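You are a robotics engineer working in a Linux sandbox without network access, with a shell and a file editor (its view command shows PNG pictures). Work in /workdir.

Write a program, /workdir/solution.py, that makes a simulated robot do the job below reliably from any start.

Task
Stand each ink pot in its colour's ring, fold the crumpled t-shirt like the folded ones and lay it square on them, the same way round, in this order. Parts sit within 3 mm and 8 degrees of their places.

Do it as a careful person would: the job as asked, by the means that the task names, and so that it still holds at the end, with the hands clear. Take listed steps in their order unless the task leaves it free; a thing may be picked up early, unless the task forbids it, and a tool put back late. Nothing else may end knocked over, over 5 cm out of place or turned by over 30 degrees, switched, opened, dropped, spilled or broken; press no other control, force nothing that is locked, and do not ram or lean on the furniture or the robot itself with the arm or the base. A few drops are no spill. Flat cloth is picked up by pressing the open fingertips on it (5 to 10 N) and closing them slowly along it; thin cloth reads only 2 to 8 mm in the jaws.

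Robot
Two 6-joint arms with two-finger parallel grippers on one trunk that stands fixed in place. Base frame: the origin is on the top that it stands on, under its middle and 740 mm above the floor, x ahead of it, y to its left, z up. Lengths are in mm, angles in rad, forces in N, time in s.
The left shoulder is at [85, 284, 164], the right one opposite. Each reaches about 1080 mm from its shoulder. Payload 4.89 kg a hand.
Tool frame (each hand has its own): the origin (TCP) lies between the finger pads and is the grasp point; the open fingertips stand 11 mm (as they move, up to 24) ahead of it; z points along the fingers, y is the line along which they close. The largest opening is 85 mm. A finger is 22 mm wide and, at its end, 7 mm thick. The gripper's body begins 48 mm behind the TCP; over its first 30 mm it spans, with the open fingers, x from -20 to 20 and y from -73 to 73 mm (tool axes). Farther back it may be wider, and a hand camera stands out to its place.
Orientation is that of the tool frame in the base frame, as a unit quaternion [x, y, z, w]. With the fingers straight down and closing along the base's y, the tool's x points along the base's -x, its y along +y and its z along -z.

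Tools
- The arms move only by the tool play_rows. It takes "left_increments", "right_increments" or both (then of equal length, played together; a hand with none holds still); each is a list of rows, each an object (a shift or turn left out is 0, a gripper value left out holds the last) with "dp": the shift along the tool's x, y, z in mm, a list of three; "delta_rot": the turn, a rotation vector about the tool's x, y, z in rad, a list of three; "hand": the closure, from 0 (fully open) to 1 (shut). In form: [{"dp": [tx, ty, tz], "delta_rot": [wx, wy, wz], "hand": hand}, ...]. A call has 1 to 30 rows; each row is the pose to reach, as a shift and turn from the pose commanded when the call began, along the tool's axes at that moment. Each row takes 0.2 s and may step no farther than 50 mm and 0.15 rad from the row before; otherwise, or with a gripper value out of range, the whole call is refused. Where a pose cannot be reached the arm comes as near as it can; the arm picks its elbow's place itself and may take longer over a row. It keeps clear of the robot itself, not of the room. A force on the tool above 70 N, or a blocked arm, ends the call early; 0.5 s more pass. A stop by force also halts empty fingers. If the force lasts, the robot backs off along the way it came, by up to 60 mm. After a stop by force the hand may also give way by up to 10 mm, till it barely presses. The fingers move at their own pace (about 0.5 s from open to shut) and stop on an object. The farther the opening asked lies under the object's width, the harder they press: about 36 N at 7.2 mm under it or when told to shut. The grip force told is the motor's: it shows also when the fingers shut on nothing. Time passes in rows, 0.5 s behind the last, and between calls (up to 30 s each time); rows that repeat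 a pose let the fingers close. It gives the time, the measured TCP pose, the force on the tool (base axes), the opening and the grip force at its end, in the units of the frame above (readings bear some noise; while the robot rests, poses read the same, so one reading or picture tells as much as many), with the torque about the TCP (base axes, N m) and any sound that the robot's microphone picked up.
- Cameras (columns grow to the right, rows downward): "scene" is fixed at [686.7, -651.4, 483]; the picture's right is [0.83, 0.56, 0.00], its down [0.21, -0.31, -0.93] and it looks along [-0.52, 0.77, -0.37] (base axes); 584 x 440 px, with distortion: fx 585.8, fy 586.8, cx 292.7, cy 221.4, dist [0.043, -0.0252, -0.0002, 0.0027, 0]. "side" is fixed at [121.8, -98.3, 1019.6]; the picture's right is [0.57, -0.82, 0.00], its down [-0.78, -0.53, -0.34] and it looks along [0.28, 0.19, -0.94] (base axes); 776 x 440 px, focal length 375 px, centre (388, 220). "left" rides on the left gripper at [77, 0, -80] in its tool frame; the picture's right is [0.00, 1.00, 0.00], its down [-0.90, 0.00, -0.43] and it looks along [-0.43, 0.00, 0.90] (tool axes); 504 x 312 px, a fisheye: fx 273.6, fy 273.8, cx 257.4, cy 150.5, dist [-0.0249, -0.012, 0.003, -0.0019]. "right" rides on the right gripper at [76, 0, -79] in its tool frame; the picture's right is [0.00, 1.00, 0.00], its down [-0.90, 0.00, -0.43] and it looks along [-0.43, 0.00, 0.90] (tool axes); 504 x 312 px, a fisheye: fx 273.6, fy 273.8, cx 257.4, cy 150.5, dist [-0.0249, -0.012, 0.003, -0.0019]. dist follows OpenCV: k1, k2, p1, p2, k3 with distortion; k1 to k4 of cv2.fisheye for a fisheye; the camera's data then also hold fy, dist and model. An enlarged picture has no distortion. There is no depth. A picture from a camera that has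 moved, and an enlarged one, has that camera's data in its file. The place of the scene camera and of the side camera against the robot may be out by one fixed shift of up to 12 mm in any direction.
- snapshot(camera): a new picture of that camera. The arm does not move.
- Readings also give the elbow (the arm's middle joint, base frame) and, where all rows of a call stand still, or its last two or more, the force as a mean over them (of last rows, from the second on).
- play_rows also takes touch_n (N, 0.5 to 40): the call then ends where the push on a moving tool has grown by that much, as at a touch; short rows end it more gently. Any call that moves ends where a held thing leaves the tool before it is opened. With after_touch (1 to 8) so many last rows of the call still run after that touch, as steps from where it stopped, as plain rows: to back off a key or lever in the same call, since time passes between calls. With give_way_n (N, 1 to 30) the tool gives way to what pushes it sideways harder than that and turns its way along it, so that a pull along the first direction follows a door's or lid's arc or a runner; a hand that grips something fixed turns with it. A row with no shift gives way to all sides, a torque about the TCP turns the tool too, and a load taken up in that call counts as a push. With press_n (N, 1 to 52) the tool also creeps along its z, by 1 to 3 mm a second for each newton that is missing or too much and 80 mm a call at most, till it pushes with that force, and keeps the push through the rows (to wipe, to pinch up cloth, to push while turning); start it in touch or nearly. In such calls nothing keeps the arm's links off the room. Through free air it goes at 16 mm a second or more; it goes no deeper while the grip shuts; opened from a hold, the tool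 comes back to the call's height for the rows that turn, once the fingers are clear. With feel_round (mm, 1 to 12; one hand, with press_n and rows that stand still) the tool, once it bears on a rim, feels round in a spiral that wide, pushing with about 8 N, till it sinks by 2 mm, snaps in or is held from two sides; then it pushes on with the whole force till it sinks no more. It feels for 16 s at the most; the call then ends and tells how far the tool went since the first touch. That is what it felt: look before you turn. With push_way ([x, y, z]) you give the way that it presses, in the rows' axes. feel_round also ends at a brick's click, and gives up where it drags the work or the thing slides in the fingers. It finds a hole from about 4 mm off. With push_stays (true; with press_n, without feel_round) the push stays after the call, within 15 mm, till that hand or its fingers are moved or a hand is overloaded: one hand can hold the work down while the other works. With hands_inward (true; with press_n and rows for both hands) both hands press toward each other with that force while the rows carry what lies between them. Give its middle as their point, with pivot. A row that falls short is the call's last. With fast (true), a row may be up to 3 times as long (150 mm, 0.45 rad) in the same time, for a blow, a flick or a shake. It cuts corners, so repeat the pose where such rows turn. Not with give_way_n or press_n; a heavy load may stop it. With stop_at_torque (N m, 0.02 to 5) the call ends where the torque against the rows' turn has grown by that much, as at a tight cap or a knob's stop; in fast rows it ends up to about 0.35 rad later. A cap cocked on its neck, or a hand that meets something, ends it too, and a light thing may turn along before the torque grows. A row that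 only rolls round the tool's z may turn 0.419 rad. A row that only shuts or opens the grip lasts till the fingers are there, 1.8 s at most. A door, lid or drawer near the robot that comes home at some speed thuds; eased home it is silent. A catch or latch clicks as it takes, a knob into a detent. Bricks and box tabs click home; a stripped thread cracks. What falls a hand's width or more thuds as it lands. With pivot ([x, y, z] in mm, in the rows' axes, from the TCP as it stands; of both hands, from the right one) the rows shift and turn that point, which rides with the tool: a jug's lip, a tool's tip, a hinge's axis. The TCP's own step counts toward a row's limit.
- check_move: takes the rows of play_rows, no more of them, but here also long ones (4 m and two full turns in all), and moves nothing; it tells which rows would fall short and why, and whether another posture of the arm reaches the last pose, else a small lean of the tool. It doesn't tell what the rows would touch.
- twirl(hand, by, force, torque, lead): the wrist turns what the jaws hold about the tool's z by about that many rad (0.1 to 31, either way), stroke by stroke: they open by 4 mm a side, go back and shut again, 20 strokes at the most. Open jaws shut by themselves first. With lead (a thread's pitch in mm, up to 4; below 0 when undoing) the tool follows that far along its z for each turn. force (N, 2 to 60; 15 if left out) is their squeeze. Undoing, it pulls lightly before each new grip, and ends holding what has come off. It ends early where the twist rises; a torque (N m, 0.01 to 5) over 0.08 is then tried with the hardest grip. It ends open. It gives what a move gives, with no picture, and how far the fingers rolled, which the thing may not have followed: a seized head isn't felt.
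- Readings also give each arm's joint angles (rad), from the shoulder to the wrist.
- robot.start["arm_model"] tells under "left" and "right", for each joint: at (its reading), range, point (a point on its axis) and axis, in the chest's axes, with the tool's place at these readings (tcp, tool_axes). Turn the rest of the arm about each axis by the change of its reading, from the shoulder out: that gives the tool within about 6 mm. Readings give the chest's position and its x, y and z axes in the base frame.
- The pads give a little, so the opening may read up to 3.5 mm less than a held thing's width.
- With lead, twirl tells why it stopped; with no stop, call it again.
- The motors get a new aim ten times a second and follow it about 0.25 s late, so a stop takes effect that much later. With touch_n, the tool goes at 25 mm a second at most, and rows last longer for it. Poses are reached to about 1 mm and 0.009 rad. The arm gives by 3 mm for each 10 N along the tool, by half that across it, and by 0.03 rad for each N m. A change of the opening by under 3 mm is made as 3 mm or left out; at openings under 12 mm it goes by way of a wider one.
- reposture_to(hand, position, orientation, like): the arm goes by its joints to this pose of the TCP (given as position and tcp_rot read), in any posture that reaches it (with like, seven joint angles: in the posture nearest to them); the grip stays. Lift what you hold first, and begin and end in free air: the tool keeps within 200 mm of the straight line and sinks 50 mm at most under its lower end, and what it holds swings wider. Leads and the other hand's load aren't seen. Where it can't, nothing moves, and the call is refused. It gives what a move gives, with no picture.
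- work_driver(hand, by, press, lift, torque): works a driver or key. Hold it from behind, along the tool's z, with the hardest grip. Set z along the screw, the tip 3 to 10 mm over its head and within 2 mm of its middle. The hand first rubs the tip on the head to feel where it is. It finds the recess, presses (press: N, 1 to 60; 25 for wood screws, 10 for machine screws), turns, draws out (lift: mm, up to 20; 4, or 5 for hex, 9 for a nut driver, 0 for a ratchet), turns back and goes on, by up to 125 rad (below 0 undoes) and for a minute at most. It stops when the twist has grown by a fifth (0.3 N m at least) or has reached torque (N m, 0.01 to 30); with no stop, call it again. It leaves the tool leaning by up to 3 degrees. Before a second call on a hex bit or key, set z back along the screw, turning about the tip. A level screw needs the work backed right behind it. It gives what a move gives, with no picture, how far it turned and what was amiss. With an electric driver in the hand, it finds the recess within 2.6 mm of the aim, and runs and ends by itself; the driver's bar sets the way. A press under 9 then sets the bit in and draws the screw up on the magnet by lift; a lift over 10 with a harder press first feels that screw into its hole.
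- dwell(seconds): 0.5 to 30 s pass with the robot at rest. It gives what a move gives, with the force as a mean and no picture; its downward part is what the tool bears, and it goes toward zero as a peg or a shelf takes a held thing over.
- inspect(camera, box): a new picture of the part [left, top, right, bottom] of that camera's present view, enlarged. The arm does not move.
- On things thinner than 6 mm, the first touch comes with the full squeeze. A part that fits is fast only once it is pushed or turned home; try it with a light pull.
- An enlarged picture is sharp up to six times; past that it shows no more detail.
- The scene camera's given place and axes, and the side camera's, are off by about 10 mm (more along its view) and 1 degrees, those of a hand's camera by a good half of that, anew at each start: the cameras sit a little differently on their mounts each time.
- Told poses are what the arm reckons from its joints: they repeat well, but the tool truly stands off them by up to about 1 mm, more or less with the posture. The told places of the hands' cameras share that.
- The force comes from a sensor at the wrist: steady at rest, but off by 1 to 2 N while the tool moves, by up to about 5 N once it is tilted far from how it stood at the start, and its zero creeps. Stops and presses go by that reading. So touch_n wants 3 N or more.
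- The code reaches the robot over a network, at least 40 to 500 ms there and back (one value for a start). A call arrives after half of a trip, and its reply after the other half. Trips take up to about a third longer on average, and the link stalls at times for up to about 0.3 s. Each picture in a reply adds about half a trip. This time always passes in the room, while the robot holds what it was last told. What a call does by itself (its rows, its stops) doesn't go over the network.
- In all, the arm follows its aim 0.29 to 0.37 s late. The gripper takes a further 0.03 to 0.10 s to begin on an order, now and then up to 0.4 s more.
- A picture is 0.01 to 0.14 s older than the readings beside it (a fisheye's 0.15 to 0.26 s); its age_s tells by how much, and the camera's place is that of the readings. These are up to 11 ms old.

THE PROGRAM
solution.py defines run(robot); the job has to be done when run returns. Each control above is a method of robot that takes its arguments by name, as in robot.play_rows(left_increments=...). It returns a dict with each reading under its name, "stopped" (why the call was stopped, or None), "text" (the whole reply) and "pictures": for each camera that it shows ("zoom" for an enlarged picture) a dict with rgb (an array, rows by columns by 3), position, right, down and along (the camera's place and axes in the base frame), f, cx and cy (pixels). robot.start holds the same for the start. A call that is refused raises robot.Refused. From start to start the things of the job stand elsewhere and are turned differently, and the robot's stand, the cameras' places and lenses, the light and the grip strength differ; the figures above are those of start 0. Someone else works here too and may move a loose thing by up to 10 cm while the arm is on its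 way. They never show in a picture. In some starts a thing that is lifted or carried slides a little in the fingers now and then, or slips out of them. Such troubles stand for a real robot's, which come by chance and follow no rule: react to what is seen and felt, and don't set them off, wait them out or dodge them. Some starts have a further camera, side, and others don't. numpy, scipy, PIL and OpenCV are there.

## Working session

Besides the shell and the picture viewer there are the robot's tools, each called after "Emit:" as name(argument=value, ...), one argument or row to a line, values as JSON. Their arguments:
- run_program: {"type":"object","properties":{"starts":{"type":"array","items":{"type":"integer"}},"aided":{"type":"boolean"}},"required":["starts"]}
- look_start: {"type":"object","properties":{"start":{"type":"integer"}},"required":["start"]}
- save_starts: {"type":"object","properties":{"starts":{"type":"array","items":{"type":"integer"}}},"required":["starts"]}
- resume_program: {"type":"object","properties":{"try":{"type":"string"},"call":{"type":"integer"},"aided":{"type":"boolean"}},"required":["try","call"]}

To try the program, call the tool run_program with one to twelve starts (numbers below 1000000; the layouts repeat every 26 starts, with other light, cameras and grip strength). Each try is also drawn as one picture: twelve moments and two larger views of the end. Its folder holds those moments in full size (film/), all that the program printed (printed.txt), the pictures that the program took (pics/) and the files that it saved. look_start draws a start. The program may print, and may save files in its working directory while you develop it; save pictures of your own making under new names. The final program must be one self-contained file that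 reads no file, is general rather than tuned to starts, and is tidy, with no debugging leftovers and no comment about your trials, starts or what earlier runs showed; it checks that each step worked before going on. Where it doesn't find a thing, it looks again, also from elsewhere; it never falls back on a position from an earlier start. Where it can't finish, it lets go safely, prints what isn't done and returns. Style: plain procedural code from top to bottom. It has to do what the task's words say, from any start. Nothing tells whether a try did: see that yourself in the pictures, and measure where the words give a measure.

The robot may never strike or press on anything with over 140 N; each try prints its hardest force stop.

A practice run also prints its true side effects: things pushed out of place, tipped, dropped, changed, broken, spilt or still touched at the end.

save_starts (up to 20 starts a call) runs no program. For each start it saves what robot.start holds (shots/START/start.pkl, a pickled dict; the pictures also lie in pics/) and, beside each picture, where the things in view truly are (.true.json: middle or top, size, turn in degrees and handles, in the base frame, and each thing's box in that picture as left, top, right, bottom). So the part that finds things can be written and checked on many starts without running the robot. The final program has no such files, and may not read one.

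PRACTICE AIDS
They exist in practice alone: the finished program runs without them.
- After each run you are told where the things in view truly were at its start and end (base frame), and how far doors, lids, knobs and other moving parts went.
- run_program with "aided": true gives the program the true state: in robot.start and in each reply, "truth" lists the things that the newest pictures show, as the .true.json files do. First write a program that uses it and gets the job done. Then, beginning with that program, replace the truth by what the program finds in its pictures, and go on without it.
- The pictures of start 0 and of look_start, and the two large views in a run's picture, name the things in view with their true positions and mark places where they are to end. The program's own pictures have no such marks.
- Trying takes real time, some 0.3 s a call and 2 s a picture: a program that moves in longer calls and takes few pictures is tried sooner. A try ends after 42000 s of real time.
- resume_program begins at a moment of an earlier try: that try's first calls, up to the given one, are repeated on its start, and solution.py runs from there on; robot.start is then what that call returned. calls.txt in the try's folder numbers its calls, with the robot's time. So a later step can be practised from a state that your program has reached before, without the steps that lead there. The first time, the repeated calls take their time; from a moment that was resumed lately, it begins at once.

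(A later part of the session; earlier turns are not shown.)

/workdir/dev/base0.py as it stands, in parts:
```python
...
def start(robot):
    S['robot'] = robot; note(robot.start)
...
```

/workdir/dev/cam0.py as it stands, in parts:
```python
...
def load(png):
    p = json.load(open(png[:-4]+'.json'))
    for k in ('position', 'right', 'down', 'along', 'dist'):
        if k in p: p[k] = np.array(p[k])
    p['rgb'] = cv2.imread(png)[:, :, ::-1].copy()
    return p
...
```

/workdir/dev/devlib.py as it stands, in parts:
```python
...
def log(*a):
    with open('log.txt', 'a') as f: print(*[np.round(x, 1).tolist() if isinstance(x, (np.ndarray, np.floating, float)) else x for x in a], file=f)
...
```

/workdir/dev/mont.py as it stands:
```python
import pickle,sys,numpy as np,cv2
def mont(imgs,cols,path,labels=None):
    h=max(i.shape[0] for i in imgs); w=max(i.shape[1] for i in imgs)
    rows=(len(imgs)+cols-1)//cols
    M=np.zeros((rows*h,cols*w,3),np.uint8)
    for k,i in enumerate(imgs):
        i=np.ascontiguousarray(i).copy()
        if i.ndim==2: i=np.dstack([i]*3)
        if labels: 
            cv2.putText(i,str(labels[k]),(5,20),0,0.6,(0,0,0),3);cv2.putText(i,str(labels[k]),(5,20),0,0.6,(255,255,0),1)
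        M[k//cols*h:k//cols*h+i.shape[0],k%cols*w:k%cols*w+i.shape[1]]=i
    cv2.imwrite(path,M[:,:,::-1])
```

```bash
cd /workdir; cat dev/x4.py dev/x2.py dev/fake.py dev/show.sh dev/o.py dev/m.py dev/plan0.py; nproc; free -g
```

```text
def outline(picture, F, z=4., reach=330, step=1.5):
    us = np.arange(-reach, reach, step)
    rgb, seen = plan_view(picture, F, us, us, z)
    seen &= place(F, us[:, None], us[None])[..., 0] < 572
    labels, n = ndimage.label(cloth_mask(rgb, seen, step))
    k = np.argmax(ndimage.sum(np.exp(-(us[:, None] ** 2 + us[None] ** 2) / 150 ** 2), labels, range(1, n + 1))) + 1
    i, j = np.nonzero(labels == k)
    return place(F, us[i], us[j])[:, :2]
def look(c, tag):
    p, R = dev_cam_pose([c[0] + 110, c[1] + 20, 520], 0)
    travel({'left': (p, R), 'right': (np.array([480., -200, 200]), down(60))}, openings={'left': 85})
    pic = dev_zoom('left', [110, 0, 400, 260], tag); true_shirt(tag); pic['tool'] = pose('left')
    if os.environ.get('V'): pic = cam0load('/workdir/runs/025_start1/my/002_top.png'); pic['tool'] = dev_cam_pose([380, 130, 530], 0)
    pic['clear'] = finger_mask(pic, 85)
    cv2.imwrite(f"my/clear{STATE['nkeep']}.jpg", pic['rgb'][:, :, ::-1] // (2 - pic['clear'])[..., None])
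    return outline(pic, frame(c, 0)) + [5, 0]
def cam0load(f):
    import sys; sys.path.insert(0, '/workdir/dev'); from cam0 import load; return load(f)
def extent(q, axis, lo, hi):
    """least and greatest coordinate along `axis` of the points whose other coordinate lies in lo..hi"""
    band = q[(q[:, 1 - axis] >= lo) & (q[:, 1 - axis] <= hi), axis]
    return band.min(), band.max()
def flat_frame(P, angle):
    F = frame(P.mean(0), angle)
    for _ in range(3):
        q = local(F, P); lo, hi = q[:, 0].min(), q[:, 0].max()
        a = place(F, lo + 60, np.mean([extent(q, 1, u - 3, u + 3) for u in lo + np.arange(40, 90, 10)]))
        b = place(F, hi, np.mean([extent(q, 1, u - 2, u + 2) for u in hi - np.arange(20, 40, 5)]))
        F = frame(b, heading(b - a))
    log('frame', F, 'length', hi - lo, 'area', len(P) * 2.25 / 100)
    return F
def press_pair(tracks, closing, op, press=7, above=12):
    cost, G = plan_grips(np.array(tracks, float), closing); log('plan', cost)
    travel({h: (G[h][0][0] + 50 * UP, G[h][0][1]) for h in G}, 90, {h: op for h in G})
    move({h: [way(G[h][0][0] + above * UP, G[h][0][1], step=30)] for h in G})
    play({h: [pose(h) + (g,) for g in (None, None, None, None, 0)] for h in G}, press_n=press)
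    if min(width(h) for h in G) < 1: raise GiveUp('missed')
    return G
def chain(robot):
    begin(robot); true_frame(1); v = variant()
    hems = {1: np.array([159., 299]), -1: np.array([145., 13])}; yc = 120
    lift = [(170, 60), (170, 200), (190, 330), (230, 450)]
    lay = [(400, 455), (585, 440), (595, 425), (515, 385), (325, 195), (135, 14)]
    tracks = [[at(hems[s] + [14, -s * 15], 0.5)] + [[x, (156 if k < 2 else yc) + s * (130 if k < 1 else 137), z] for k, (x, z) in enumerate(lift + lay)] for s in (1, -1)]
    G = grip_pair(tracks, [0, 0], 34)
    carry(G, 1, 5, 45); dev_snap('scene', 'mid'); true_shirt('mid')
    carry(G, 5, None, 45)
    let_go()
    F = frame([550, yc], 0)
    for s in (1, -1):
        P = look((340, yc), 'top')
        if s == 1: F = flat_frame(P, 0); q = local(F, P); line = 91
        else:
            q = local(F, P); us = np.arange(q[:, 0].min() + 40, -60, 10); k = np.polyfit(us, [extent(q, 1, u - 2, u + 2)[1] for u in us], 1); log('edge', k * 10)
            F = frame(place(F, q[:, 0].max(), k[1] - 91), F[2] + np.degrees(k[0])); q = local(F, P)
        side = q[s * q[:, 1] > 100]; uh = side[:, 0].min() + 20
        eh = max(s * np.array(extent(q, 1, uh - 8, uh + 8)))
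        zone = side[side[:, 0] > -200]; tip = zone[np.argmax(s * zone[:, 1] + 0.3 * zone[:, 0])]; ut = tip[0] - 18; et = max(s * np.array(extent(q, 1, ut - 6, ut + 6)))
        log('holds', uh, eh, ut, et)
        tracks = []
        for u, e in ((uh, eh), (ut, et)):
            c = line + 14; r = e - 14 - c
            tracks.append([place(F, u, s * (e - 14), 0.5)] + [place(F, u, s * (c + k * r), z * r + h) for k, z, h in ((0.6, 0.5, 8), (0, 0.8, 10), (-0.6, 0.5, 14), (-0.95, 0, 14))])
        G = grip_pair(tracks, [F[2] + 90] * 2, 34)
        carry(G); let_go(op=36)
    P = look((340, yc), 'top'); q = local(F, P); us = np.arange(q[:, 0].min() + 40, -60, 10)
    E = np.array([extent(q, 1, u - 2, u + 2) for u in us]); log('widths', E[::4, 1] - E[::4, 0]); k = np.polyfit(us, E.mean(1), 1)
    F = frame(place(F, q[:, 0].max(), k[1]), F[2] + np.degrees(k[0])); q = local(F, P)
    tracks = []
    for s in (1, -1):
        u = np.median([extent(q, 0, w - 2, w + 2)[0] for w in s * np.arange(45, 75, 5)]) + 29; c = -225 - 20; r = c - u
        tracks.append([place(F, u, s * 60, 2)] + [place(F, c - k * r, s * 60, z * r + h) for k, z, h in ((0.7, 0.45, 10), (0, 0.85, 10), (-0.7, 0.45, 25), (-0.95, 0, 24))])
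    G = press_pair(tracks, [F[2]] * 2, 38)
    carry(G, 1, None, 40); let_go(op=36)
    P = look((380, yc), 'top'); q = local(F, P); log('packet', q.min(0), q.max(0))
    mid = np.mean(extent(q, 1, q[:, 0].min() + 20, q[:, 0].min() + 60))
    tracks = []
    for s in (1, -1):
        u = np.median([extent(q, 0, w - 2, w + 2)[0] for w in mid + s * np.arange(45, 75, 5)]) + 20
        p = place(F, u, mid + s * 60, 6)
        tracks.append([p] + [at([p[0] + dx, yc + s * 61], z) for dx, z in ((0, 60), (20, 170), (40, 260), (-120, 250), (-120, 215), (-60, 185), (110, 22))])
    G = press_pair(tracks, [F[2]] * 2, 48, above=22)
    carry(G, 1, 5, 45); dev_zoom('scene', [100, 0, 520, 330], 'mid'); carry(G, 5, None, 40); let_go(op=44)
    look((340, yc), 'top')
def run(robot):
    try: chain(robot)
    except GiveUp as e: log('GAVE UP', str(e))
def run(robot):
    try: chain(robot)
    except GiveUp as e: log('GAVE UP', str(e))
def chain(robot):
    begin(robot); v = START // 26 % 4; FAKE = os.environ.get('V'); log('VARIANT', v)
    if not FAKE: true_pots(robot)
    move({'left': [way(*dev_cam_pose([400, 260, 450], 30))], 'right': [way([450, -120, 200], down(45))]})
    dev_snap('left', 'heap'); t = true_shirt('heap')
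    a = heading(t['own_corners'][3] - t['own_corners'][2]) + 65.2
    f = lambda q: at(t['centre'][:2] + spin(UP, a)[:2, :2] @ (np.array(q, float) - [307, 216]), 1)
    yc = 170
    O = [(440, 370), (465, 295), (555, 280), (455, 205), (320, 186), (325, 53), (312, 10)] if v != 2 else [(480, 362), (560, 320), (560, 250), (450, 175), (310, 140), (312, 30), (340, 8)]
    path = [(390, 150), (370, 372)] + O
    first = [f((303, 320)), f((378, 120) if v != 3 else (356, 128))]
    G = grip_pair([[p, p + 45 * UP] + [[x, yc + s * (180 if k == 0 else 205), z] for k, (x, z) in enumerate(path)] for s, p in zip((1, -1), first)], [a + 115, a + (80 if v != 3 else 100)], 48, 1)
    def settle(G, n):
        for h in G:
            yaw = 0 if abs(wrap(heading(-G[h][0][1][:, 0]))) < 90 else 180
            for k in range(n, len(G[h])): p, R = G[h][k]; G[h][k] = tip_pose(p + TIP * R[:, 2], down(yaw))
    settle(G, 2)
    carry(G, 1, 4, 48); carry(G, 4, None, 149, fast=True); let_go(op=45)
    t = look_top((350, 170))
    if not FAKE:
        hem = t['own_corners'][:2, :2]; V = unit(hem[np.argmax(hem[:, 1])] - hem[np.argmin(hem[:, 1])]); V = unit(V + direction(86)); U = np.array([V[1], -V[0]]); neck = t['neck'][:2]
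    else: neck, U, V = np.array([232., 165]), np.array([1., 0]), np.array([0., 1])
    yc = 145; half = (100, 85, 100, 118)[v]; edge = (half - 58) * 0.42
    path = [(280, 120)] + [(x + 25, z) for x, z in [[310, 494], [196, 452], [198, 457], [220, 388], [288, 290], [367, 184], [459, 82], [492, 22], [507, 9]]]
    a = heading(U)
    G = grip_pair([[at(neck + (edge + (12 if v == 1 else 14)) * U + s * half * V, 0)] + [[x, yc + s * half, z] for x, z in path] for s in (1, -1)], [a + 65, a - 65] if v == 1 else [a, a], 40 if v == 1 else 32)
    carry(G, 1, 3, 48); dev_snap('scene', 'mid'); true_shirt('hang')
    carry(G, 3, None, 149, fast=True); let_go()
    t = look_top((350, yc))
    if FAKE: t = {'own_corners': np.array([[135., 0, 0], [135, 290, 0], [485, 375, 0], [485, -85, 0]]), 'neck': np.array([560., 145, 0])}
    for s in (1, -1):
        F, a, hems, tips = shirt_frame(t)
        tracks = []
        for u, e in ((hems[s][0] + 18, abs(hems[s][1])), (tips[s][0] - 18, abs(tips[s][1]) - 10)):
            if e < 125: raise GiveUp('not flat')
            r = e - 14 - 92
            tracks.append([F(u, s * (e - 14))] + [F(u, s * (92 + k * r), z * r + 8 + 6 * (k < 0)) for k, z in ((0.6, 0.5), (0, 0.8), (-0.6, 0.5), (-1, 0))])
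        G = grip_pair(tracks, [a + 90] * 2, 34)
        carry(G); dev_snap('scene', 'mid'); let_go(op=30)
        t1 = look_top((350, yc))
        if not FAKE:
            d = t1['neck'] - t['neck']; log('neck moved', d)
            keep_ = [k for k in range(4) if s * ((t['own_corners'][k] - t['neck'])[:2] @ direction(a + 90)) < 0]
            new = t['own_corners'] + d
            if s == 1:
                for k in range(4): new[k] = t1['own_corners'][k] if k in keep_ else t['own_corners'][k] + (t1['own_corners'] - t['own_corners'])[k ^ 1]
            else: new = t['own_corners'] + d
            t = {'neck': t1['neck'], 'own_corners': new}
    F, a, hems, tips = shirt_frame(t); L = -(hems[1][0] + hems[-1][0]) / 2; r = L / 2 - 15
    G = grip_pair([[F(-20, s * 68, 2)] + [F(-L / 2 + k * r, s * 68, z * r + 10 + 15 * (k < 0)) for k, z in ((0.7, 0.4), (0, 0.85), (-0.7, 0.45), (-1, 0))] for s in (1, -1)], [a, a], op=42)
    carry(G, 1, 3, 40); dev_snap('scene', 'mid'); carry(G, 3, None, 40); let_go(op=30)
    look_top((300, yc))
"""Kinematic stand-in for the robot: checks row limits and reports low clearances; pictures are the start's."""
import pickle, json, sys, os, numpy as np, copy
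from scipy.spatial.transform import Rotation
class Refused(Exception): pass
class Fake:
    Refused = Refused
    def __init__(s, n, M):
        s.M = M; s.start = pickle.load(open(f'/workdir/shots/{n%26}/start.pkl', 'rb')); T = {}
        for c in s.start['pictures']:
            for t in json.load(open(f'/workdir/shots/{n%26}/pics/000_{c}.true.json'))['things']: T[t['name']] = t
        s.start['truth'] = list(T.values()); s.r = {k: v for k, v in s.start.items() if k != 'pictures'}; s.worst = 1e9
    def play_rows(s, left_increments=None, right_increments=None, **o):
        M = s.M; r = dict(s.r); lim = 3 if o.get('fast') else 1; P = {}
        for h, rows in (('left', left_increments), ('right', right_increments)):
            p0, R0 = np.array(r[h+'_position']), Rotation.from_quat(r[h+'_tcp_rot']).as_matrix(); P[h] = [(p0, R0)]
            if not rows: continue
            assert len(rows) <= 30
            for w in rows:
                p, R = p0 + R0 @ w['dp'], R0 @ Rotation.from_rotvec(w['delta_rot']).as_matrix()
                assert np.linalg.norm(p - P[h][-1][0]) <= 50*lim and M['angle_between'](R, P[h][-1][1]) <= .15*lim, 'step'
                P[h].append((p, R))
                if 'hand' in w: r[h+'_width'] = max(4., 85*(1-w['hand']))
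            r[h+'_position'] = p.tolist(); r[h+'_tcp_rot'] = Rotation.from_matrix(R).as_quat().tolist()
        n = max(map(len, P.values())); worst = (1e9,)
        for i in range(1, n):
            Q = {h: (M['from_base'](P[h][min(i, len(P[h])-1)][0]), M['STATE']['turn'] @ P[h][min(i, len(P[h])-1)][1]) for h in P}
            for h in P:
                if len(P[h]) > 1:
                    o_ = M['other_hand'](h); c = M['clearance'](h, *Q[h]); c2 = M['clearance'](h, *Q[h], M['arm_balls'](o_, *Q[o_])[0][0])
                    if c2 < worst[0]: worst = (c2, 'arms' if c2 < c else 'room', h, i, np.round(Q[h][0]).tolist())
        if worst[0] < 8: print('   LOW', M['START'], 'call', M['STATE'].get('ncall', 0)+1, round(worst[0]), worst[1:])
        r['time_s'] = round(r['time_s'] + .2*(n-1) + .7, 1); s.r = r
        return r
    def snapshot(s, camera): return {'pictures': {camera: s.start['pictures'][camera]}}
    def inspect(s, camera, box): return {'pictures': {'zoom': s.start['pictures'][camera]}}
if __name__ == '__main__':
    for n in map(int, sys.argv[1:]):
        d = f'/tmp/fake_start{n}'; os.system(f'rm -rf {d}; mkdir -p {d}'); os.chdir(d)
        M = {}; exec(compile(open('/workdir/solution.py').read(), 'solution.py', 'exec'), M); f = Fake(n, M)
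        if os.environ.get('AT'):
            M['true_frame'](n); S = M['STATE']
            for h, p in zip(('left', 'right'), eval(os.environ['AT'])):
                for d in (f.start, f.r): d[h+'_position'] = (S['turn'].T @ (p - S['shift'])).tolist(); d[h+'_tcp_rot'] = Rotation.from_matrix(S['turn'].T @ M['down'](0)).as_quat().tolist()
        M['run'](f); print(n, 'time', f.r['time_s'])
#!/bin/bash
# show.sh RUNGLOB x0 x1 y0 y1 res: log + top views + mid pictures
cd /workdir; date; cat runs/$1/log.txt | grep -v 'travel\|  pic' | sed 's/ err=[0-9.]*//g; s/ real=[0-9]*//; s/ g=[0-9.]*//g; s/.centre.: \[[^]]*\], //; s/.own_corners.: //' | cut -c1-170
python3 dev/o.py $2 $3 $4 $5 $6 6 ${COLS:-4} runs/$1/my/*top.png; cp view/a.png view/b.png
if ls runs/$1/my/*mid.png >/dev/null 2>&1; then SC=0.6 python3 dev/m.py c 4 runs/$1/my/*mid.png; python3 - <<'EOP'
import cv2,numpy as np
a,b=cv2.imread('/workdir/view/b.png'),cv2.imread('/workdir/view/c.png'); w=max(a.shape[1],b.shape[1])
cv2.imwrite('/workdir/view/a.png',np.vstack([np.pad(i,((0,0),(0,w-i.shape[1]),(0,0))) for i in (a,b)]))
EOP
fi
#!/usr/bin/env python3
"o.py x0 x1 y0 y1 res z cols files...: top-down views with a 50 mm grid"
import sys,os; sys.path.insert(0,'/workdir/dev')
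import numpy as np,cv2
from cam0 import load,project; from mont import mont
x0,x1,y0,y1,res,z,cols=map(float,sys.argv[1:8]); ims=[];labs=[]
for f in sys.argv[8:]:
    p=load(f)
    X,Y=np.meshgrid(np.arange(x0,x1,res),np.arange(y0,y1,res),indexing='ij')
    uv=project(p,np.dstack([X,Y,X*0+z])).astype(np.float32)
    im=cv2.remap(p['rgb'],uv[...,0],uv[...,1],cv2.INTER_LINEAR)
    for x in range(int(np.ceil(x0/50))*50,int(x1),50):
        for y in range(int(np.ceil(y0/50))*50,int(y1),50): cv2.circle(im,(int((y-y0)/res),int((x-x0)/res)),2 if x%100==0 and y%100==0 else 1,(255,0,255),-1)
        if x%100==0: cv2.putText(im,str(x),(2,int((x-x0)/res)+4),0,.35,(255,255,0))
    for y in range(int(np.ceil(y0/100))*100,int(y1),100): cv2.putText(im,str(y),(int((y-y0)/res)-10,im.shape[0]-4),0,.35,(255,255,0))
    ims.append(im);labs.append(f.split('/')[1][:12]+' '+os.path.basename(f)[:3])
mont(ims,int(cols),'/workdir/view/a.png',labs)
#!/usr/bin/env python3
"m.py out cols files..."
import sys,cv2,os
sys.path.insert(0,'/workdir/dev')
from mont import mont
sc=float(os.environ.get('SC',1))
fs=sys.argv[3:]
ims=[cv2.imread(f)[:,:,::-1] for f in fs]
if sc!=1: ims=[cv2.resize(i,None,fx=sc,fy=sc,interpolation=cv2.INTER_AREA) for i in ims]
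mont(ims,int(sys.argv[2]),'/workdir/view/'+sys.argv[1]+'.png',[os.path.basename(f)[:-4] for f in fs])
import sys,os,itertools; os.makedirs('/tmp/p_start0',exist_ok=True); os.chdir('/tmp/p_start0')
for f in ('src/00_head.py','src/10_motion.py','src/20_arm.py','dev/devlib.py'): exec(open('/workdir/'+f).read())
# frames: (u,v,z) of fingertips for point 0 and point 1; closing heading in shirt frame
sym=lambda fr:[((u,v,z),(u,-v,z)) for u,v,z in fr]
ACT={'lay':(sym([(-200,100,450),(-370,100,440),(-10,100,10)]),0),
 'sleeves':(sym([(-110,205,0),(-110,110,100)]),90),
 'hem':(sym([(-408,135,0),(-408,55,15)]),90),
 'sideL':([((-110,205,0),(-408,135,0)),((-110,-15,20),(-408,55,15))],90),
 'sideR':([((-110,-205,0),(-408,-135,0)),((-110,15,20),(-408,-55,15))],90),
 'half':(sym([(-15,62,0),(-200,62,180),(-415,62,20)]),0)}
PIT=[-30,-15,0,15,30]
def score(name,c,th):
    fr,cl=ACT[name]; T=spin(UP,th); tips=np.array(fr,float)@T.T+at(c,0)
    Rs=np.array([down(th+cl+90+f,p) for f in (0,180) for p in PIT]); pen=np.array([abs(p)/3 for f in (0,180) for p in PIT])
    best=-1e9
    for hs in (HANDS,HANDS[::-1]):
        B=[];C=[]
        for k,h in enumerate(hs):
            P=tips[None,:,k]-TIP*Rs[:,None,:,2]; RR=np.repeat(Rs[:,None],len(fr),1)
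            cc=clearances(h,P,RR).reshape(len(Rs),-1).min(1); C.append(cc)
            if cc.max()<-20: break
            B.append(arm_balls(h,P,RR)[0].reshape(len(Rs),len(fr),-1,4))
        if len(B)<2: best=max(best,min(c_.max() for c_ in C)-10); continue
        g=gap_between(B[0][:,None],B[1][None]).min(-1)
        s=np.minimum(np.minimum(np.minimum(C[0][:,None],C[1][None]),g),30)-np.maximum(pen[:,None],pen[None])
        best=max(best,s.max())
    return best
OUT=np.array([(-425,145),(-425,-145),(-160,158),(-160,-158),(-150,205),(-150,-205),(-75,232),(-75,-232),(10,55),(10,-55),(-25,135),(-25,-135),(-290,152),(-290,-152),(-425,0),(-425,70),(-425,-70)],float)
def free(c,th):
    q=OUT@spin(UP,th)[:2,:2].T+c
    box=lambda x0,x1,y0,y1: np.maximum(np.maximum(x0-q[:,0],q[:,0]-x1),np.maximum(y0-q[:,1],q[:,1]-y1)).min()
    d=[572-q[:,0].max(),box(237,517,-207,-143)-20,box(247,477,520,710)-20]
    for b,r in ((ARM_BASE['left'],80),(ARM_BASE['right'],80),((0,0,0),60)):
        b=from_base(b)[:2]; d.append(np.linalg.norm(q-b,axis=1).min()-r)
        l=(b-c)@spin(UP,th)[:2,:2]
        if -425<l[0]<0 and abs(l[1])<160: d.append(-50)
    l=(np.array([377,-175])-c)@spin(UP,th)[:2,:2]
    if -425<l[0]<0 and abs(l[1])<160: d.append(-50)
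    return min(d)
for s in (0,3,5,22,23,9,1,2,12):
    true_frame(s); res={'sym':[], 'side':[]}
    for th in range(-180,180,15):
        for x in range(200,480,25):
            for y in list(range(-600,-350,30))+list(range(0,400,30)):
                c=np.array([x,y])+212*direction(th)
                if free(c,th)<0: continue
                a=score('half',c,th)
                if a<-5: continue
                l=score('lay',c,th)
                if l<-5: continue
                S={n:score(n,c,th) for n in ('sleeves','hem','sideL','sideR')}
                res['sym'].append((round(min(a,l,S['sleeves'],S['hem'])),th,x,y)); res['side'].append((round(min(a,l,S['sideL'],S['sideR'])),th,x,y))
    for k,v in res.items():
        byth={}
        for r in sorted(v): byth[r[1]]=r
        print(s,k,sum(r[0]>5 for r in v),sorted(byth.values(),reverse=True)[:6],flush=True)
2
               total        used        free      shared  buff/cache   available
Mem:               3           0           3           0           0           3
Swap:              0           0           0
```

```bash
cd /workdir; ls shots/0 shots/0/pics; cat shots/0/pics/*scene.true.json | head -150; ls runs/026_start1 runs/026_start1/my; cat runs/026_start1/log.txt | cut -c1-260
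```

```text
shots/0:
pics
start.pkl

shots/0/pics:
000_left.json
000_left.png
000_left.true.json
000_right.json
000_right.png
000_right.true.json
000_scene.json
000_scene.png
000_scene.true.json
000_side.json
000_side.png
000_side.true.json
{"time_s": 0.0, "things": [{"name": "red ink pot", "centre": [502.0, -12.0, 25.0], "size": [32.0, 32.0, 49.0], "yaw": -88.0, "tilt": 0, "foot_top_z": [0.0, 49.0], "box": [427, 335, 456, 380]}, {"name": "orange ink pot", "centre": [257.0, -74.0, 25.0], "size": [32.0, 32.0, 49.0], "yaw": 173.0, "tilt": 0, "foot_top_z": [0.0, 49.0], "box": [250, 299, 273, 339]}, {"name": "green ink pot", "centre": [318.0, -2.0, 25.0], "size": [32.0, 32.0, 49.0], "yaw": 147.0, "tilt": 0, "foot_top_z": [0.0, 49.0], "box": [313, 291, 335, 329]}, {"name": "teal ink pot", "centre": [393.0, 12.0, 25.0], "size": [32.0, 32.0, 49.0], "yaw": -10.0, "tilt": 0, "foot_top_z": [0.0, 49.0], "box": [362, 303, 387, 343]}, {"name": "black ink pot", "centre": [357.0, -82.0, 25.0], "size": [32.0, 32.0, 49.0], "yaw": 174.0, "tilt": 0, "foot_top_z": [0.0, 49.0], "box": [305, 323, 330, 367]}, {"name": "crumpled cream t-shirt", "centre": [307.0, 216.0, 21.0], "corners": [[436.0, 295.0, 5.0], [312.0, 342.0, 3.0], [196.0, 161.0, 19.0], [393.0, 88.0, 3.0]], "top_z": 67.0, "own_corners": [[347.0, 204.0, 2.0], [361.0, 223.0, 2.0], [309.0, 313.0, 1.0], [400.0, 116.0, 2.0]], "lies_open": 0.29, "neck": [301.0, 168.0, 1.0], "box": [313, 225, 468, 314]}, {"name": "ink pot rack", "centre": [377.0, -175.0, 10.0], "size": [64.0, 280.0, 19.0], "yaw": 90.0, "tilt": 0, "foot_top_z": [0.0, 19.0], "box": [187, 341, 410, 445]}]}runs/026_start1:
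calls.txt
film
film.png
log.txt
my
pics
printed.txt
solution.py
variant_a

runs/026_start1/my:
001_mid.json
001_mid.png
002_top.json
002_top.png
003_top.json
003_top.png
004_top.json
004_top.png
005_top.json
005_top.png
006_mid.json
006_mid.png
007_top.json
007_top.png
clear2.jpg
clear3.jpg
clear4.jpg
clear5.jpg
clear7.jpg
VARIANT a 22:37:14
plan 5.5 {'left': [[173, 284, 24, 0, 0], [135, 257, 38, 0, 0]], 'right': [[159, 28, 24, 0, 0], [143, -17, 37, -19, 0]]}
   travel room 39.9
  #1 t=101.1 real=11 rows=11  l:[174, 282, 74] err=2.5 F=[0.1, -0.6, 0.0] w=34.4 g=0.1 r:[160, 29, 73] err=1.8 F=[0.1, -0.3, 0.2] w=34.4 g=0.0  
  #2 t=103.3 real=47 rows=4  l:[173, 285, 26] err=1.2 F=[0.8, -0.8, 2.9] w=6.8 g=5.3 r:[160, 29, 27] err=1.8 F=[-0.0, 0.1, 4.1] w=3.2 g=30.6  
  #3 t=106.7 real=108 rows=13  l:[229, 256, 473] err=2.0 F=[0.2, -0.8, -0.5] w=6.8 g=4.4 r:[230, -18, 474] err=0.7 F=[-0.0, 0.3, -0.4] w=3.2 g=31.1  
mid TRUTH open 0.13 top 465.0 {'centre': [234, 140, 252], 'own_corners': [[229, -33, 450], [227, 272, 447], [218, 308, 140], [212, -32, 110]], 'neck': [239, 148, 58]} {}
  #5 t=112.5 real=202 rows=25  l:[135, 256, 38] err=0.9 F=[0.8, -0.6, 0.2] w=6.4 g=4.0 r:[143, -18, 36] err=1.2 F=[0.5, -0.4, 0.0] w=3.2 g=30.7  
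  #6 t=113.8 real=226 rows=1  l:[135, 256, 38] err=0.2 F=[0.6, -0.4, 0.1] w=40.4 g=0.0 r:[143, -17, 35] err=0.1 F=[0.4, -0.4, 0.1] w=40.0 g=0.1  
   travel room 18.5
  #7 t=117.3 real=244 rows=14  l:[486, 138, 414] err=2.3 F=[-0.1, -0.5, 1.2] w=85.2 g=0.1 r:[480, -201, 201] err=1.2 F=[0.1, 0.5, 0.2] w=40.0 g=0.0  
top TRUTH open 0.92 top 32.0 {'centre': [329, 139, 5], 'own_corners': [[115, -34, 3], [118, 270, 2], [410, 312, 4], [424, -29, 1]], 'neck': [527, 143, 2]} {}
frame [544.9, 128.4, -0.9] length 429.2 area 1342.0
holds -407.2 159.0 -104.2 202.8
plan 42.3 {'right': [[153, 280, 27, -30, 0], [139, 202, 38, 0, 0]], 'left': [[460, 319, 26, -38, 1], [446, 164, 38, -11, -19]]}
   travel room -2.5
  #9 t=121.4 real=255 rows=16  l:[463, 296, 128] err=57.2 F=[-0.6, -0.7, 2.1] w=34.4 g=0.1 r:[198, 228, 100] err=72.8 F=[0.2, -0.1, -0.7] w=34.0 g=0.1  
  #10 t=124.0 real=289 rows=6  r:[153, 280, 30] err=1.5 F=[-0.4, 0.5, 2.0] w=2.8 g=30.9 l:[461, 319, 27] err=0.9 F=[-0.8, -1.0, 2.0] w=3.2 g=31.3  
  #11 t=127.3 real=357 rows=13  r:[139, 202, 38] err=0.5 F=[-0.1, 0.8, 2.7] w=2.8 g=31.0 l:[446, 164, 38] err=0.9 F=[-0.2, 0.4, 1.4] w=3.2 g=30.8  
  #12 t=128.4 real=379 rows=1  l:[446, 164, 38] err=0.1 F=[0.2, -0.4, 0.4] w=36.4 g=0.1 r:[139, 202, 36] err=1.4 F=[-0.1, 0.2, 0.7] w=35.6 g=0.0  
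   travel room 26.0
  #13 t=134.4 real=437 rows=26  l:[484, 140, 415] err=0.6 F=[-0.5, -0.6, 0.9] w=85.2 g=0.0 r:[480, -201, 201] err=1.4 F=[-0.1, -0.1, 0.4] w=35.6 g=0.1  
top TRUTH open 0.7 top 33.0 {'centre': [324, 126, 6], 'own_corners': [[108, -10, 2], [102, 216, 28], [436, 191, 12], [416, -27, 1]], 'neck': [522, 159, 2]} {}
edge [-0.3, 985.8]
holds -403.9 155.4 -109.6 179.8
plan 15.0 {'right': [[131, 12, 25, 0, 0], [134, 83, 38, 0, 0]], 'left': [[433, -25, 27, -23, 1], [434, 102, 38, -12, -19]]}
   travel room 8.4
  #15 t=138.1 real=446 rows=15  l:[443, -2, 139] err=67.1 F=[-0.2, -0.5, 1.2] w=34.0 g=0.1 r:[184, 0, 102] err=60.8 F=[0.3, 0.0, 0.4] w=35.6 g=0.0  
  #16 t=140.6 real=492 rows=6  r:[131, 13, 28] err=1.9 F=[0.1, 0.6, 3.2] w=2.8 g=30.9 l:[434, -25, 29] err=1.2 F=[-0.5, -0.6, 2.5] w=6.0 g=15.0  
  #17 t=143.1 real=558 rows=9  r:[135, 83, 37] err=1.4 F=[0.1, 0.1, 0.8] w=2.8 g=31.0 l:[433, 102, 38] err=0.5 F=[-0.6, -0.6, 1.6] w=5.2 g=31.1  
  #18 t=144.3 real=580 rows=1  l:[433, 102, 38] err=0.2 F=[-0.6, -0.7, 0.5] w=36.0 g=0.1 r:[135, 83, 37] err=0.4 F=[-0.1, -0.1, 0.4] w=36.0 g=0.0  
   travel room 31.5
  #19 t=148.2 real=602 rows=16  l:[485, 138, 414] err=2.1 F=[-0.5, -0.6, 0.7] w=85.2 g=0.1 r:[480, -201, 198] err=2.2 F=[0.3, 0.0, 0.2] w=36.0 g=0.0  
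top TRUTH open 0.53 top 33.0 {'centre': [321, 137, 8], 'own_corners': [[110, 85, 20], [98, 203, 26], [435, 184, 13], [417, 80, 15]], 'neck': [518, 152, 2]} {}
widths [189.1, 187.8, 186.3, 184.8, 183.3, 178.7, 174.2, 174.2, 175.8]
plan 28.3
   travel room 13.6
  #21 t=151.6 real=613 rows=12  l:[118, 218, 80] err=3.8 F=[0.0, -0.1, -0.1] w=38.0 g=0.1 r:[134, 80, 74] err=3.2 F=[0.5, -0.4, 0.6] w=38.8 g=0.1  
  #22 t=152.7 real=622 rows=2  l:[121, 217, 39] err=0.4 F=[0.2, -0.1, 0.3] w=38.0 g=0.1 r:[136, 82, 38] err=1.0 F=[0.3, 0.1, 0.9] w=38.8 g=0.0  
  #23 t=155.6 real=692 rows=5 {'press_n': 7} l:[121, 206, 28] err=15.5 F=[0.6, 1.2, 7.0] w=3.2 g=23.8 r:[136, 82, 29] err=9.2 F=[0.1, 1.1, 7.6] w=3.2 g=31.1  
  #24 t=158.1 real=753 rows=17  l:[253, 204, 153] err=232.7 F=[-0.2, -0.8, -0.3] w=2.8 g=23.6 r:[248, 79, 138] err=202.2 F=[-0.1, -0.3, 0.2] w=3.2 g=30.8  
  #25 t=159.4 real=778 rows=1  l:[253, 204, 153] err=0.2 F=[-0.1, -0.6, 0.0] w=36.0 g=0.0 r:[248, 79, 138] err=0.1 F=[0.0, -0.1, 0.3] w=36.4 g=0.0  
   travel room -22.9
  #26 t=162.4 real=799 rows=11  l:[522, 139, 413] err=3.9 F=[-0.6, -0.6, 0.9] w=84.8 g=0.1 r:[480, -201, 201] err=1.4 F=[-0.2, 0.9, 0.2] w=36.4 g=0.0  
top TRUTH open 0.38 top 82.0 {'centre': [337, 144, 13], 'own_corners': [[218, 138, 22], [225, 198, 50], [429, 182, 13], [405, 81, 18]], 'neck': [511, 147, 2]} {}
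packet [-360.0, -97.6] [-7.5, 114.6]
plan 22.3
   travel room 24.9
  #28 t=166.1 real=815 rows=12  l:[204, 216, 81] err=2.8 F=[0.1, -0.4, 0.2] w=48.0 g=0.0 r:[214, 83, 82] err=0.6 F=[-1.0, -1.6, -0.4] w=48.4 g=0.2  
  #29 t=167.0 real=830 rows=1  l:[207, 217, 52] err=0.7 F=[-0.4, -0.5, 0.3] w=48.0 g=0.1 r:[214, 83, 55] err=0.7 F=[-1.3, -0.8, -0.2] w=48.4 g=0.1  
  #30 t=171.7 real=949 rows=5 {'press_n': 7} l:[207, 216, 35] err=17.1 F=[0.2, -1.3, 7.0] w=3.2 g=31.2 r:[214, 98, 33] err=26.5 F=[-0.4, -2.0, 4.1] w=1.6 g=30.6  
  #31 t=175.6 real=1035 rows=15  l:[94, 191, 274] err=1.4 F=[-0.1, -0.3, 0.3] w=2.8 g=30.9 r:[94, 55, 273] err=2.6 F=[0.3, -0.6, -0.1] w=1.6 g=31.1  
  #33 t=178.6 real=1106 rows=11  l:[316, 180, 45] err=1.3 F=[-0.4, -0.8, 0.2] w=2.8 g=30.1 r:[333, 49, 47] err=0.7 F=[-1.1, -0.6, -1.0] w=1.6 g=31.0  
  #34 t=180.4 real=1138 rows=1  l:[316, 180, 45] err=0.2 F=[0.0, -0.4, 0.2] w=44.0 g=0.0 r:[333, 49, 47] err=0.2 F=[-1.1, -0.3, -0.9] w=43.6 g=0.1  
   travel room 16.9
  #35 t=183.7 real=1172 rows=13  l:[485, 140, 415] err=0.5 F=[-0.8, -0.7, 0.9] w=84.8 g=0.1 r:[480, -200, 199] err=0.7 F=[0.1, 0.1, 0.1] w=43.6 g=0.1  
top TRUTH open 0.27 top 55.0 {'centre': [226, 105, 15], 'own_corners': [[336, 95, 28], [347, 162, 16], [241, 140, 9], [233, 42, 10]], 'neck': [320, 105, 2]} {}
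```

```bash
cd /workdir; cat >> dev/devlib.py <<'EOF'

import threading
def _bark():
    log('WATCHDOG'); os._exit(3)
_dog = threading.Timer(float(os.environ.get('DOG', 5400)), _bark); _dog.daemon = True; _dog.start()
EOF
python3 - <<'EOF'
import json,glob,pickle,numpy as np
for s in range(26):
    T={}
    for f in glob.glob(f'/workdir/shots/{s}/pics/*.true.json'):
        for t in json.load(open(f))['things']: T[t['name']]=t
    st=pickle.load(open(f'/workdir/shots/{s}/start.pkl','rb'))
    print(s, list(st['pictures']), {k[:12]:(v['centre'],v.get('yaw')) for k,v in T.items() if 'pot' not in k or 'rack' in k}, np.round(st['left_position']), np.round(st['right_position']), np.round(st['chest position']) if 'chest position' in st else '')
print([k for k in st])
EOF
python3 dev/m.py a 3 shots/2/pics/000_scene.png shots/12/pics/000_scene.png shots/1/pics/000_scene.png; ls runs/005_start2 runs/005_start2/my
```

```text
0 ['scene', 'right', 'left', 'side'] {'crumpled cre': ([307.0, 216.0, 21.0], None), 'ink pot rack': ([377.0, -175.0, 10.0], 90.0)} [689. 399. 280.] [ 533. -176.  322.] [  0.   0. 164.]
1 ['scene', 'right', 'left', 'side'] {'crumpled cre': ([588.0, 244.0, 21.0], None), 'folded cream': ([822.0, 537.0, 10.0], 44.0)} [625. 442. 262.] [ 650. -216.  271.] [ -0.   0. 164.]
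2 ['scene', 'right', 'left', 'side'] {'crumpled cre': ([760.0, 542.0, 21.0], None), 'ink pot rack': ([532.0, 211.0, 10.0], 45.0)} [445. 470. 322.] [474.  27. 308.] [ -0.   0. 164.]
3 ['scene', 'right', 'left', 'side'] {'crumpled cre': ([311.0, 59.0, 21.0], None), 'ink pot rack': ([327.0, -325.0, 10.0], 90.0)} [388. -28. 344.] [ 419. -559.  287.] [  0.   0. 164.]
4 ['scene', 'right', 'left', 'side'] {'crumpled cre': ([376.0, 238.0, 21.0], None), 'ink pot rack': ([377.0, -175.0, 10.0], 90.0), 'folded cream': ([362.0, 615.0, 31.0], 91.0)} [599. 386. 330.] [ 540. -152.  358.] [  0.  -0. 164.]
5 ['scene', 'right', 'left', 'side'] {'crumpled cre': ([310.0, 234.0, 21.0], None), 'ink pot rack': ([327.0, -225.0, 10.0], 90.0)} [537. 254. 314.] [ 585. -250.  331.] [ -0.  -0. 164.]
6 ['scene', 'right', 'left', 'side'] {'crumpled cre': ([264.0, 187.0, 21.0], None), 'ink pot rack': ([377.0, -175.0, 10.0], 90.0), 'folded cream': ([362.0, 615.0, 31.0], 91.0)} [580. 340. 297.] [ 520. -212.  359.] [ -0.   0. 164.]
7 ['scene', 'right', 'left', 'side'] {'crumpled cre': ([348.0, 258.0, 21.0], None), 'ink pot rack': ([377.0, -175.0, 10.0], 90.0)} [522. 205. 335.] [ 528. -190.  349.] [  0.   0. 164.]
8 ['scene', 'right', 'left', 'side'] {'crumpled cre': ([341.0, 282.0, 21.0], None), 'ink pot rack': ([377.0, -175.0, 10.0], 90.0)} [610. 249. 259.] [ 677. -339.  274.] [  0.  -0. 164.]
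9 ['scene', 'right', 'left', 'side'] {'crumpled cre': ([471.0, 140.0, 21.0], None), 'folded cream': ([751.0, 466.0, 10.0], 44.0), 'ink pot rack': ([214.0, -107.0, 10.0], 45.0)} [563. 260. 305.] [ 540. -150.  261.] [  0.   0. 164.]
10 ['scene', 'right', 'left', 'side'] {'crumpled cre': ([283.0, 226.0, 21.0], None), 'ink pot rack': ([377.0, -175.0, 10.0], 90.0)} [593. 246. 354.] [ 540. -153.  264.] [ -0.   0. 164.]
11 ['scene', 'right', 'left', 'side'] {'crumpled cre': ([741.0, 590.0, 21.0], None), 'ink pot rack': ([532.0, 211.0, 10.0], 45.0)} [382. 500. 267.] [466.  90. 339.] [ -0.   0. 164.]
12 ['scene', 'right', 'left', 'side'] {'crumpled cre': ([820.0, 580.0, 21.0], None), 'ink pot rack': ([567.0, 246.0, 10.0], 45.0)} [518. 564. 284.] [470.  65. 285.] [ -0.   0. 164.]
13 ['scene', 'right', 'left', 'side'] {'crumpled cre': ([403.0, 206.0, 21.0], None), 'ink pot rack': ([377.0, -175.0, 10.0], 90.0)} [623. 240. 321.] [ 557. -207.  281.] [ -0.  -0. 164.]
14 ['scene', 'right', 'left', 'side'] {'crumpled cre': ([859.0, 616.0, 21.0], None), 'ink pot rack': ([567.0, 246.0, 10.0], 45.0)} [410. 438. 337.] [560.  11. 312.] [ -0.   0. 164.]
15 ['scene', 'right', 'left', 'side'] {'crumpled cre': ([811.0, 475.0, 21.0], None), 'ink pot rack': ([532.0, 211.0, 10.0], 45.0)} [479. 552. 268.] [467.  87. 276.] [  0.  -0. 164.]
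16 ['scene', 'right', 'left', 'side'] {'crumpled cre': ([786.0, 598.0, 21.0], None), 'ink pot rack': ([567.0, 246.0, 10.0], 45.0)} [431. 523. 265.] [475.   6. 340.] [  0.  -0. 164.]
17 ['scene', 'right', 'left', 'side'] {'crumpled cre': ([285.0, 241.0, 21.0], None), 'ink pot rack': ([377.0, -175.0, 10.0], 90.0)} [563. 272. 273.] [ 618. -275.  334.] [  0.   0. 164.]
18 ['scene', 'right', 'left', 'side'] {'crumpled cre': ([360.0, 279.0, 21.0], None), 'ink pot rack': ([377.0, -175.0, 10.0], 90.0)} [536. 274. 316.] [ 572. -236.  270.] [  0.   0. 164.]
19 ['scene', 'right', 'left', 'side'] {'crumpled cre': ([380.0, 279.0, 21.0], None), 'ink pot rack': ([377.0, -175.0, 10.0], 90.0)} [519. 214. 302.] [ 592. -177.  260.] [  0.   0. 164.]
20 ['scene', 'right', 'left', 'side'] {'crumpled cre': ([311.0, 270.0, 21.0], None), 'ink pot rack': ([377.0, -175.0, 10.0], 90.0)} [541. 262. 305.] [ 537. -161.  318.] [  0.  -0. 164.]
21 ['scene', 'right', 'left', 'side'] {'crumpled cre': ([759.0, 536.0, 21.0], None), 'ink pot rack': ([532.0, 211.0, 10.0], 45.0)} [445. 480. 273.] [385.  52. 321.] [  0.  -0. 164.]
22 ['scene', 'right', 'left', 'side'] {'crumpled cre': ([276.0, 185.0, 21.0], None), 'ink pot rack': ([277.0, -175.0, 10.0], 90.0), 'folded cream': ([262.0, 615.0, 31.0], 91.0)} [509. 328. 260.] [ 552. -102.  285.] [  0.  -0. 164.]
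23 ['scene', 'right', 'left', 'side'] {'crumpled cre': ([381.0, 141.0, 21.0], None), 'ink pot rack': ([377.0, -275.0, 10.0], 90.0)} [553.  90. 304.] [ 622. -456.  322.] [ -0.  -0. 164.]
24 ['scene', 'right', 'left', 'side'] {'crumpled cre': ([345.0, 209.0, 21.0], None), 'ink pot rack': ([327.0, -225.0, 10.0], 90.0)} [537. 165. 276.] [ 592. -327.  322.] [ -0.  -0. 164.]
25 ['scene', 'right', 'left', 'side'] {'crumpled cre': ([221.0, 211.0, 21.0], None)} [586. 223. 336.] [ 674. -393.  258.] [ -0.   0. 164.]
['stopped', 'text', 'time_s', 'left_position', 'left_tcp_rot', 'left_force', 'left_torque', 'left_width', 'left_finger_force', 'left_joint angles', 'left_elbow', 'right_position', 'right_tcp_rot', 'right_force', 'right_torque', 'right_width', 'right_finger_force', 'right_joint angles', 'right_elbow', 'chest position', 'chest axes', 'pictures', 'arm_model']
runs/005_start2:
calls.txt
film
film.png
pics
printed.txt
solution.pyls: cannot access 'runs/005_start2/my': No such file or directory
```

View /workdir/view/a.png

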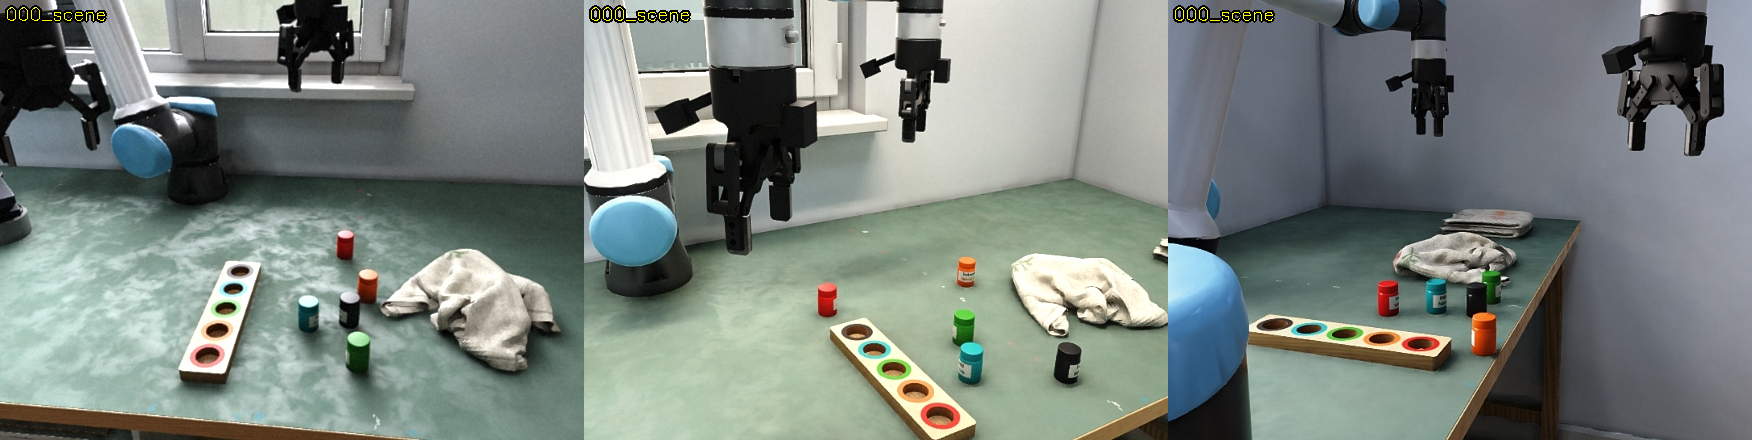

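```bash
cd /workdir; ls runs/019_start27/my runs/006_start0/my | tr '\n' ' '; cat runs/019_start27/my/001*.json; cat runs/026_start1/my/002_top.json; python3 -c "
import cv2;print(cv2.imread('runs/026_start1/my/002_top.png').shape)"; SC=0.8 python3 dev/m.py a 3 runs/019_start27/my/00[1-6]*.png runs/019_start53/my/00[7-9]*.png; cat dev/cam0.py | head -30; cat runs/019_start27/printed.txt | head -30
```

```text
runs/006_start0/my: 001_heap.json 001_heap.png 002_hang0.json 002_hang0.png 003_hang1.json 003_hang1.png 004_hang1.json 004_hang1.png 005_laid.json 005_laid.png 006_top.json 006_top.png 007_top.json 007_top.png 008_end.json 008_end.png  runs/019_start27/my: 001_pot.json 001_pot.png 002_held.json 002_held.png 003_put.json 003_put.png 004_pot.json 004_pot.png 005_held.json 005_held.png 006_put.json 006_put.png 007_pot.json 007_pot.png 008_held.json 008_held.png 009_put.json 009_put.png 010_pot.json 010_pot.png 011_held.json 011_held.png 012_put.json 012_put.png 013_pot.json 013_pot.png 014_held.json 014_held.png 015_put.json 015_put.png 016_heap.json 016_heap.png 017_top.json 017_top.png 018_mid.json 018_mid.png 019_top.json 019_top.png {"position": [481.5810929374903, -133.20998923187503, 205.6], "right": [0.0019798989873222685, 0.9999904099540156, 0.0037], "down": [0.9020561207596787, -0.003323401871576709, 0.4317], "along": [0.4317594005925059, 0.0024041630560343065, -0.9019], "f": 273.6, "cx": 257.4, "cy": 150.5, "fy": 273.8, "dist": [-0.0249, -0.012, 0.003, -0.0019], "model": "fisheye"}{"position": [451.6704760932994, 138.81398949058985, 518.9], "right": [0.0007071067811864962, 0.9999904099540156, 0.0018], "down": [1.0000611206321341, -0.0007778174593051369, 0.0018], "along": [0.001697056274847714, 0.0018384776310850237, -1.0], "f": 368.1, "cx": 257.2, "cy": 294.3}(504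, 504, 3)
import numpy as np, cv2, json, pickle, glob
def project(pic, pts):
    d = np.asarray(pts, float) - pic['position']
    x, y, z = d @ pic['right'], d @ pic['down'], d @ pic['along']
    k = pic.get('dist')
    if pic.get('model') == 'fisheye':
        r = np.hypot(x, y) + 1e-9
        t = np.minimum(np.arctan2(r, z), 1.35)
        s = t*(1 + k[0]*t**2 + k[1]*t**4 + k[2]*t**6 + k[3]*t**8)/r
        x, y = x*s, y*s
    else:
        z = np.maximum(z, 1.)
        x, y = x/z, y/z
        if k is not None:
            q = np.minimum(x*x + y*y, 1.)
            s = 1 + k[0]*q + k[1]*q*q + k[4]*q**3
            x, y = x*s + 2*k[2]*x*y + k[3]*(q + 2*x*x), y*s + k[2]*(q + 2*y*y) + 2*k[3]*x*y
    return np.stack([pic['cx'] + pic['f']*x, pic['cy'] + pic.get('fy', pic['f'])*y], -1)
def rays(pic, px):
    px = np.asarray(px, float)
    x, y = (px[..., 0]-pic['cx'])/pic['f'], (px[..., 1]-pic['cy'])/pic.get('fy', pic['f'])
    z = np.ones_like(x); k = pic.get('dist')
    if pic.get('model') == 'fisheye':
        r = np.hypot(x, y) + 1e-9; t = r
        for _ in range(8): t = r/(1 + k[0]*t**2 + k[1]*t**4 + k[2]*t**6 + k[3]*t**8)
        x, y, z = x*np.sin(t)/r, y*np.sin(t)/r, np.cos(t)
    elif k is not None:
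        x0, y0 = x, y
        for _ in range(6):
            q = x*x + y*y; s = 1 + k[0]*q + k[1]*q*q + k[4]*q**3
```

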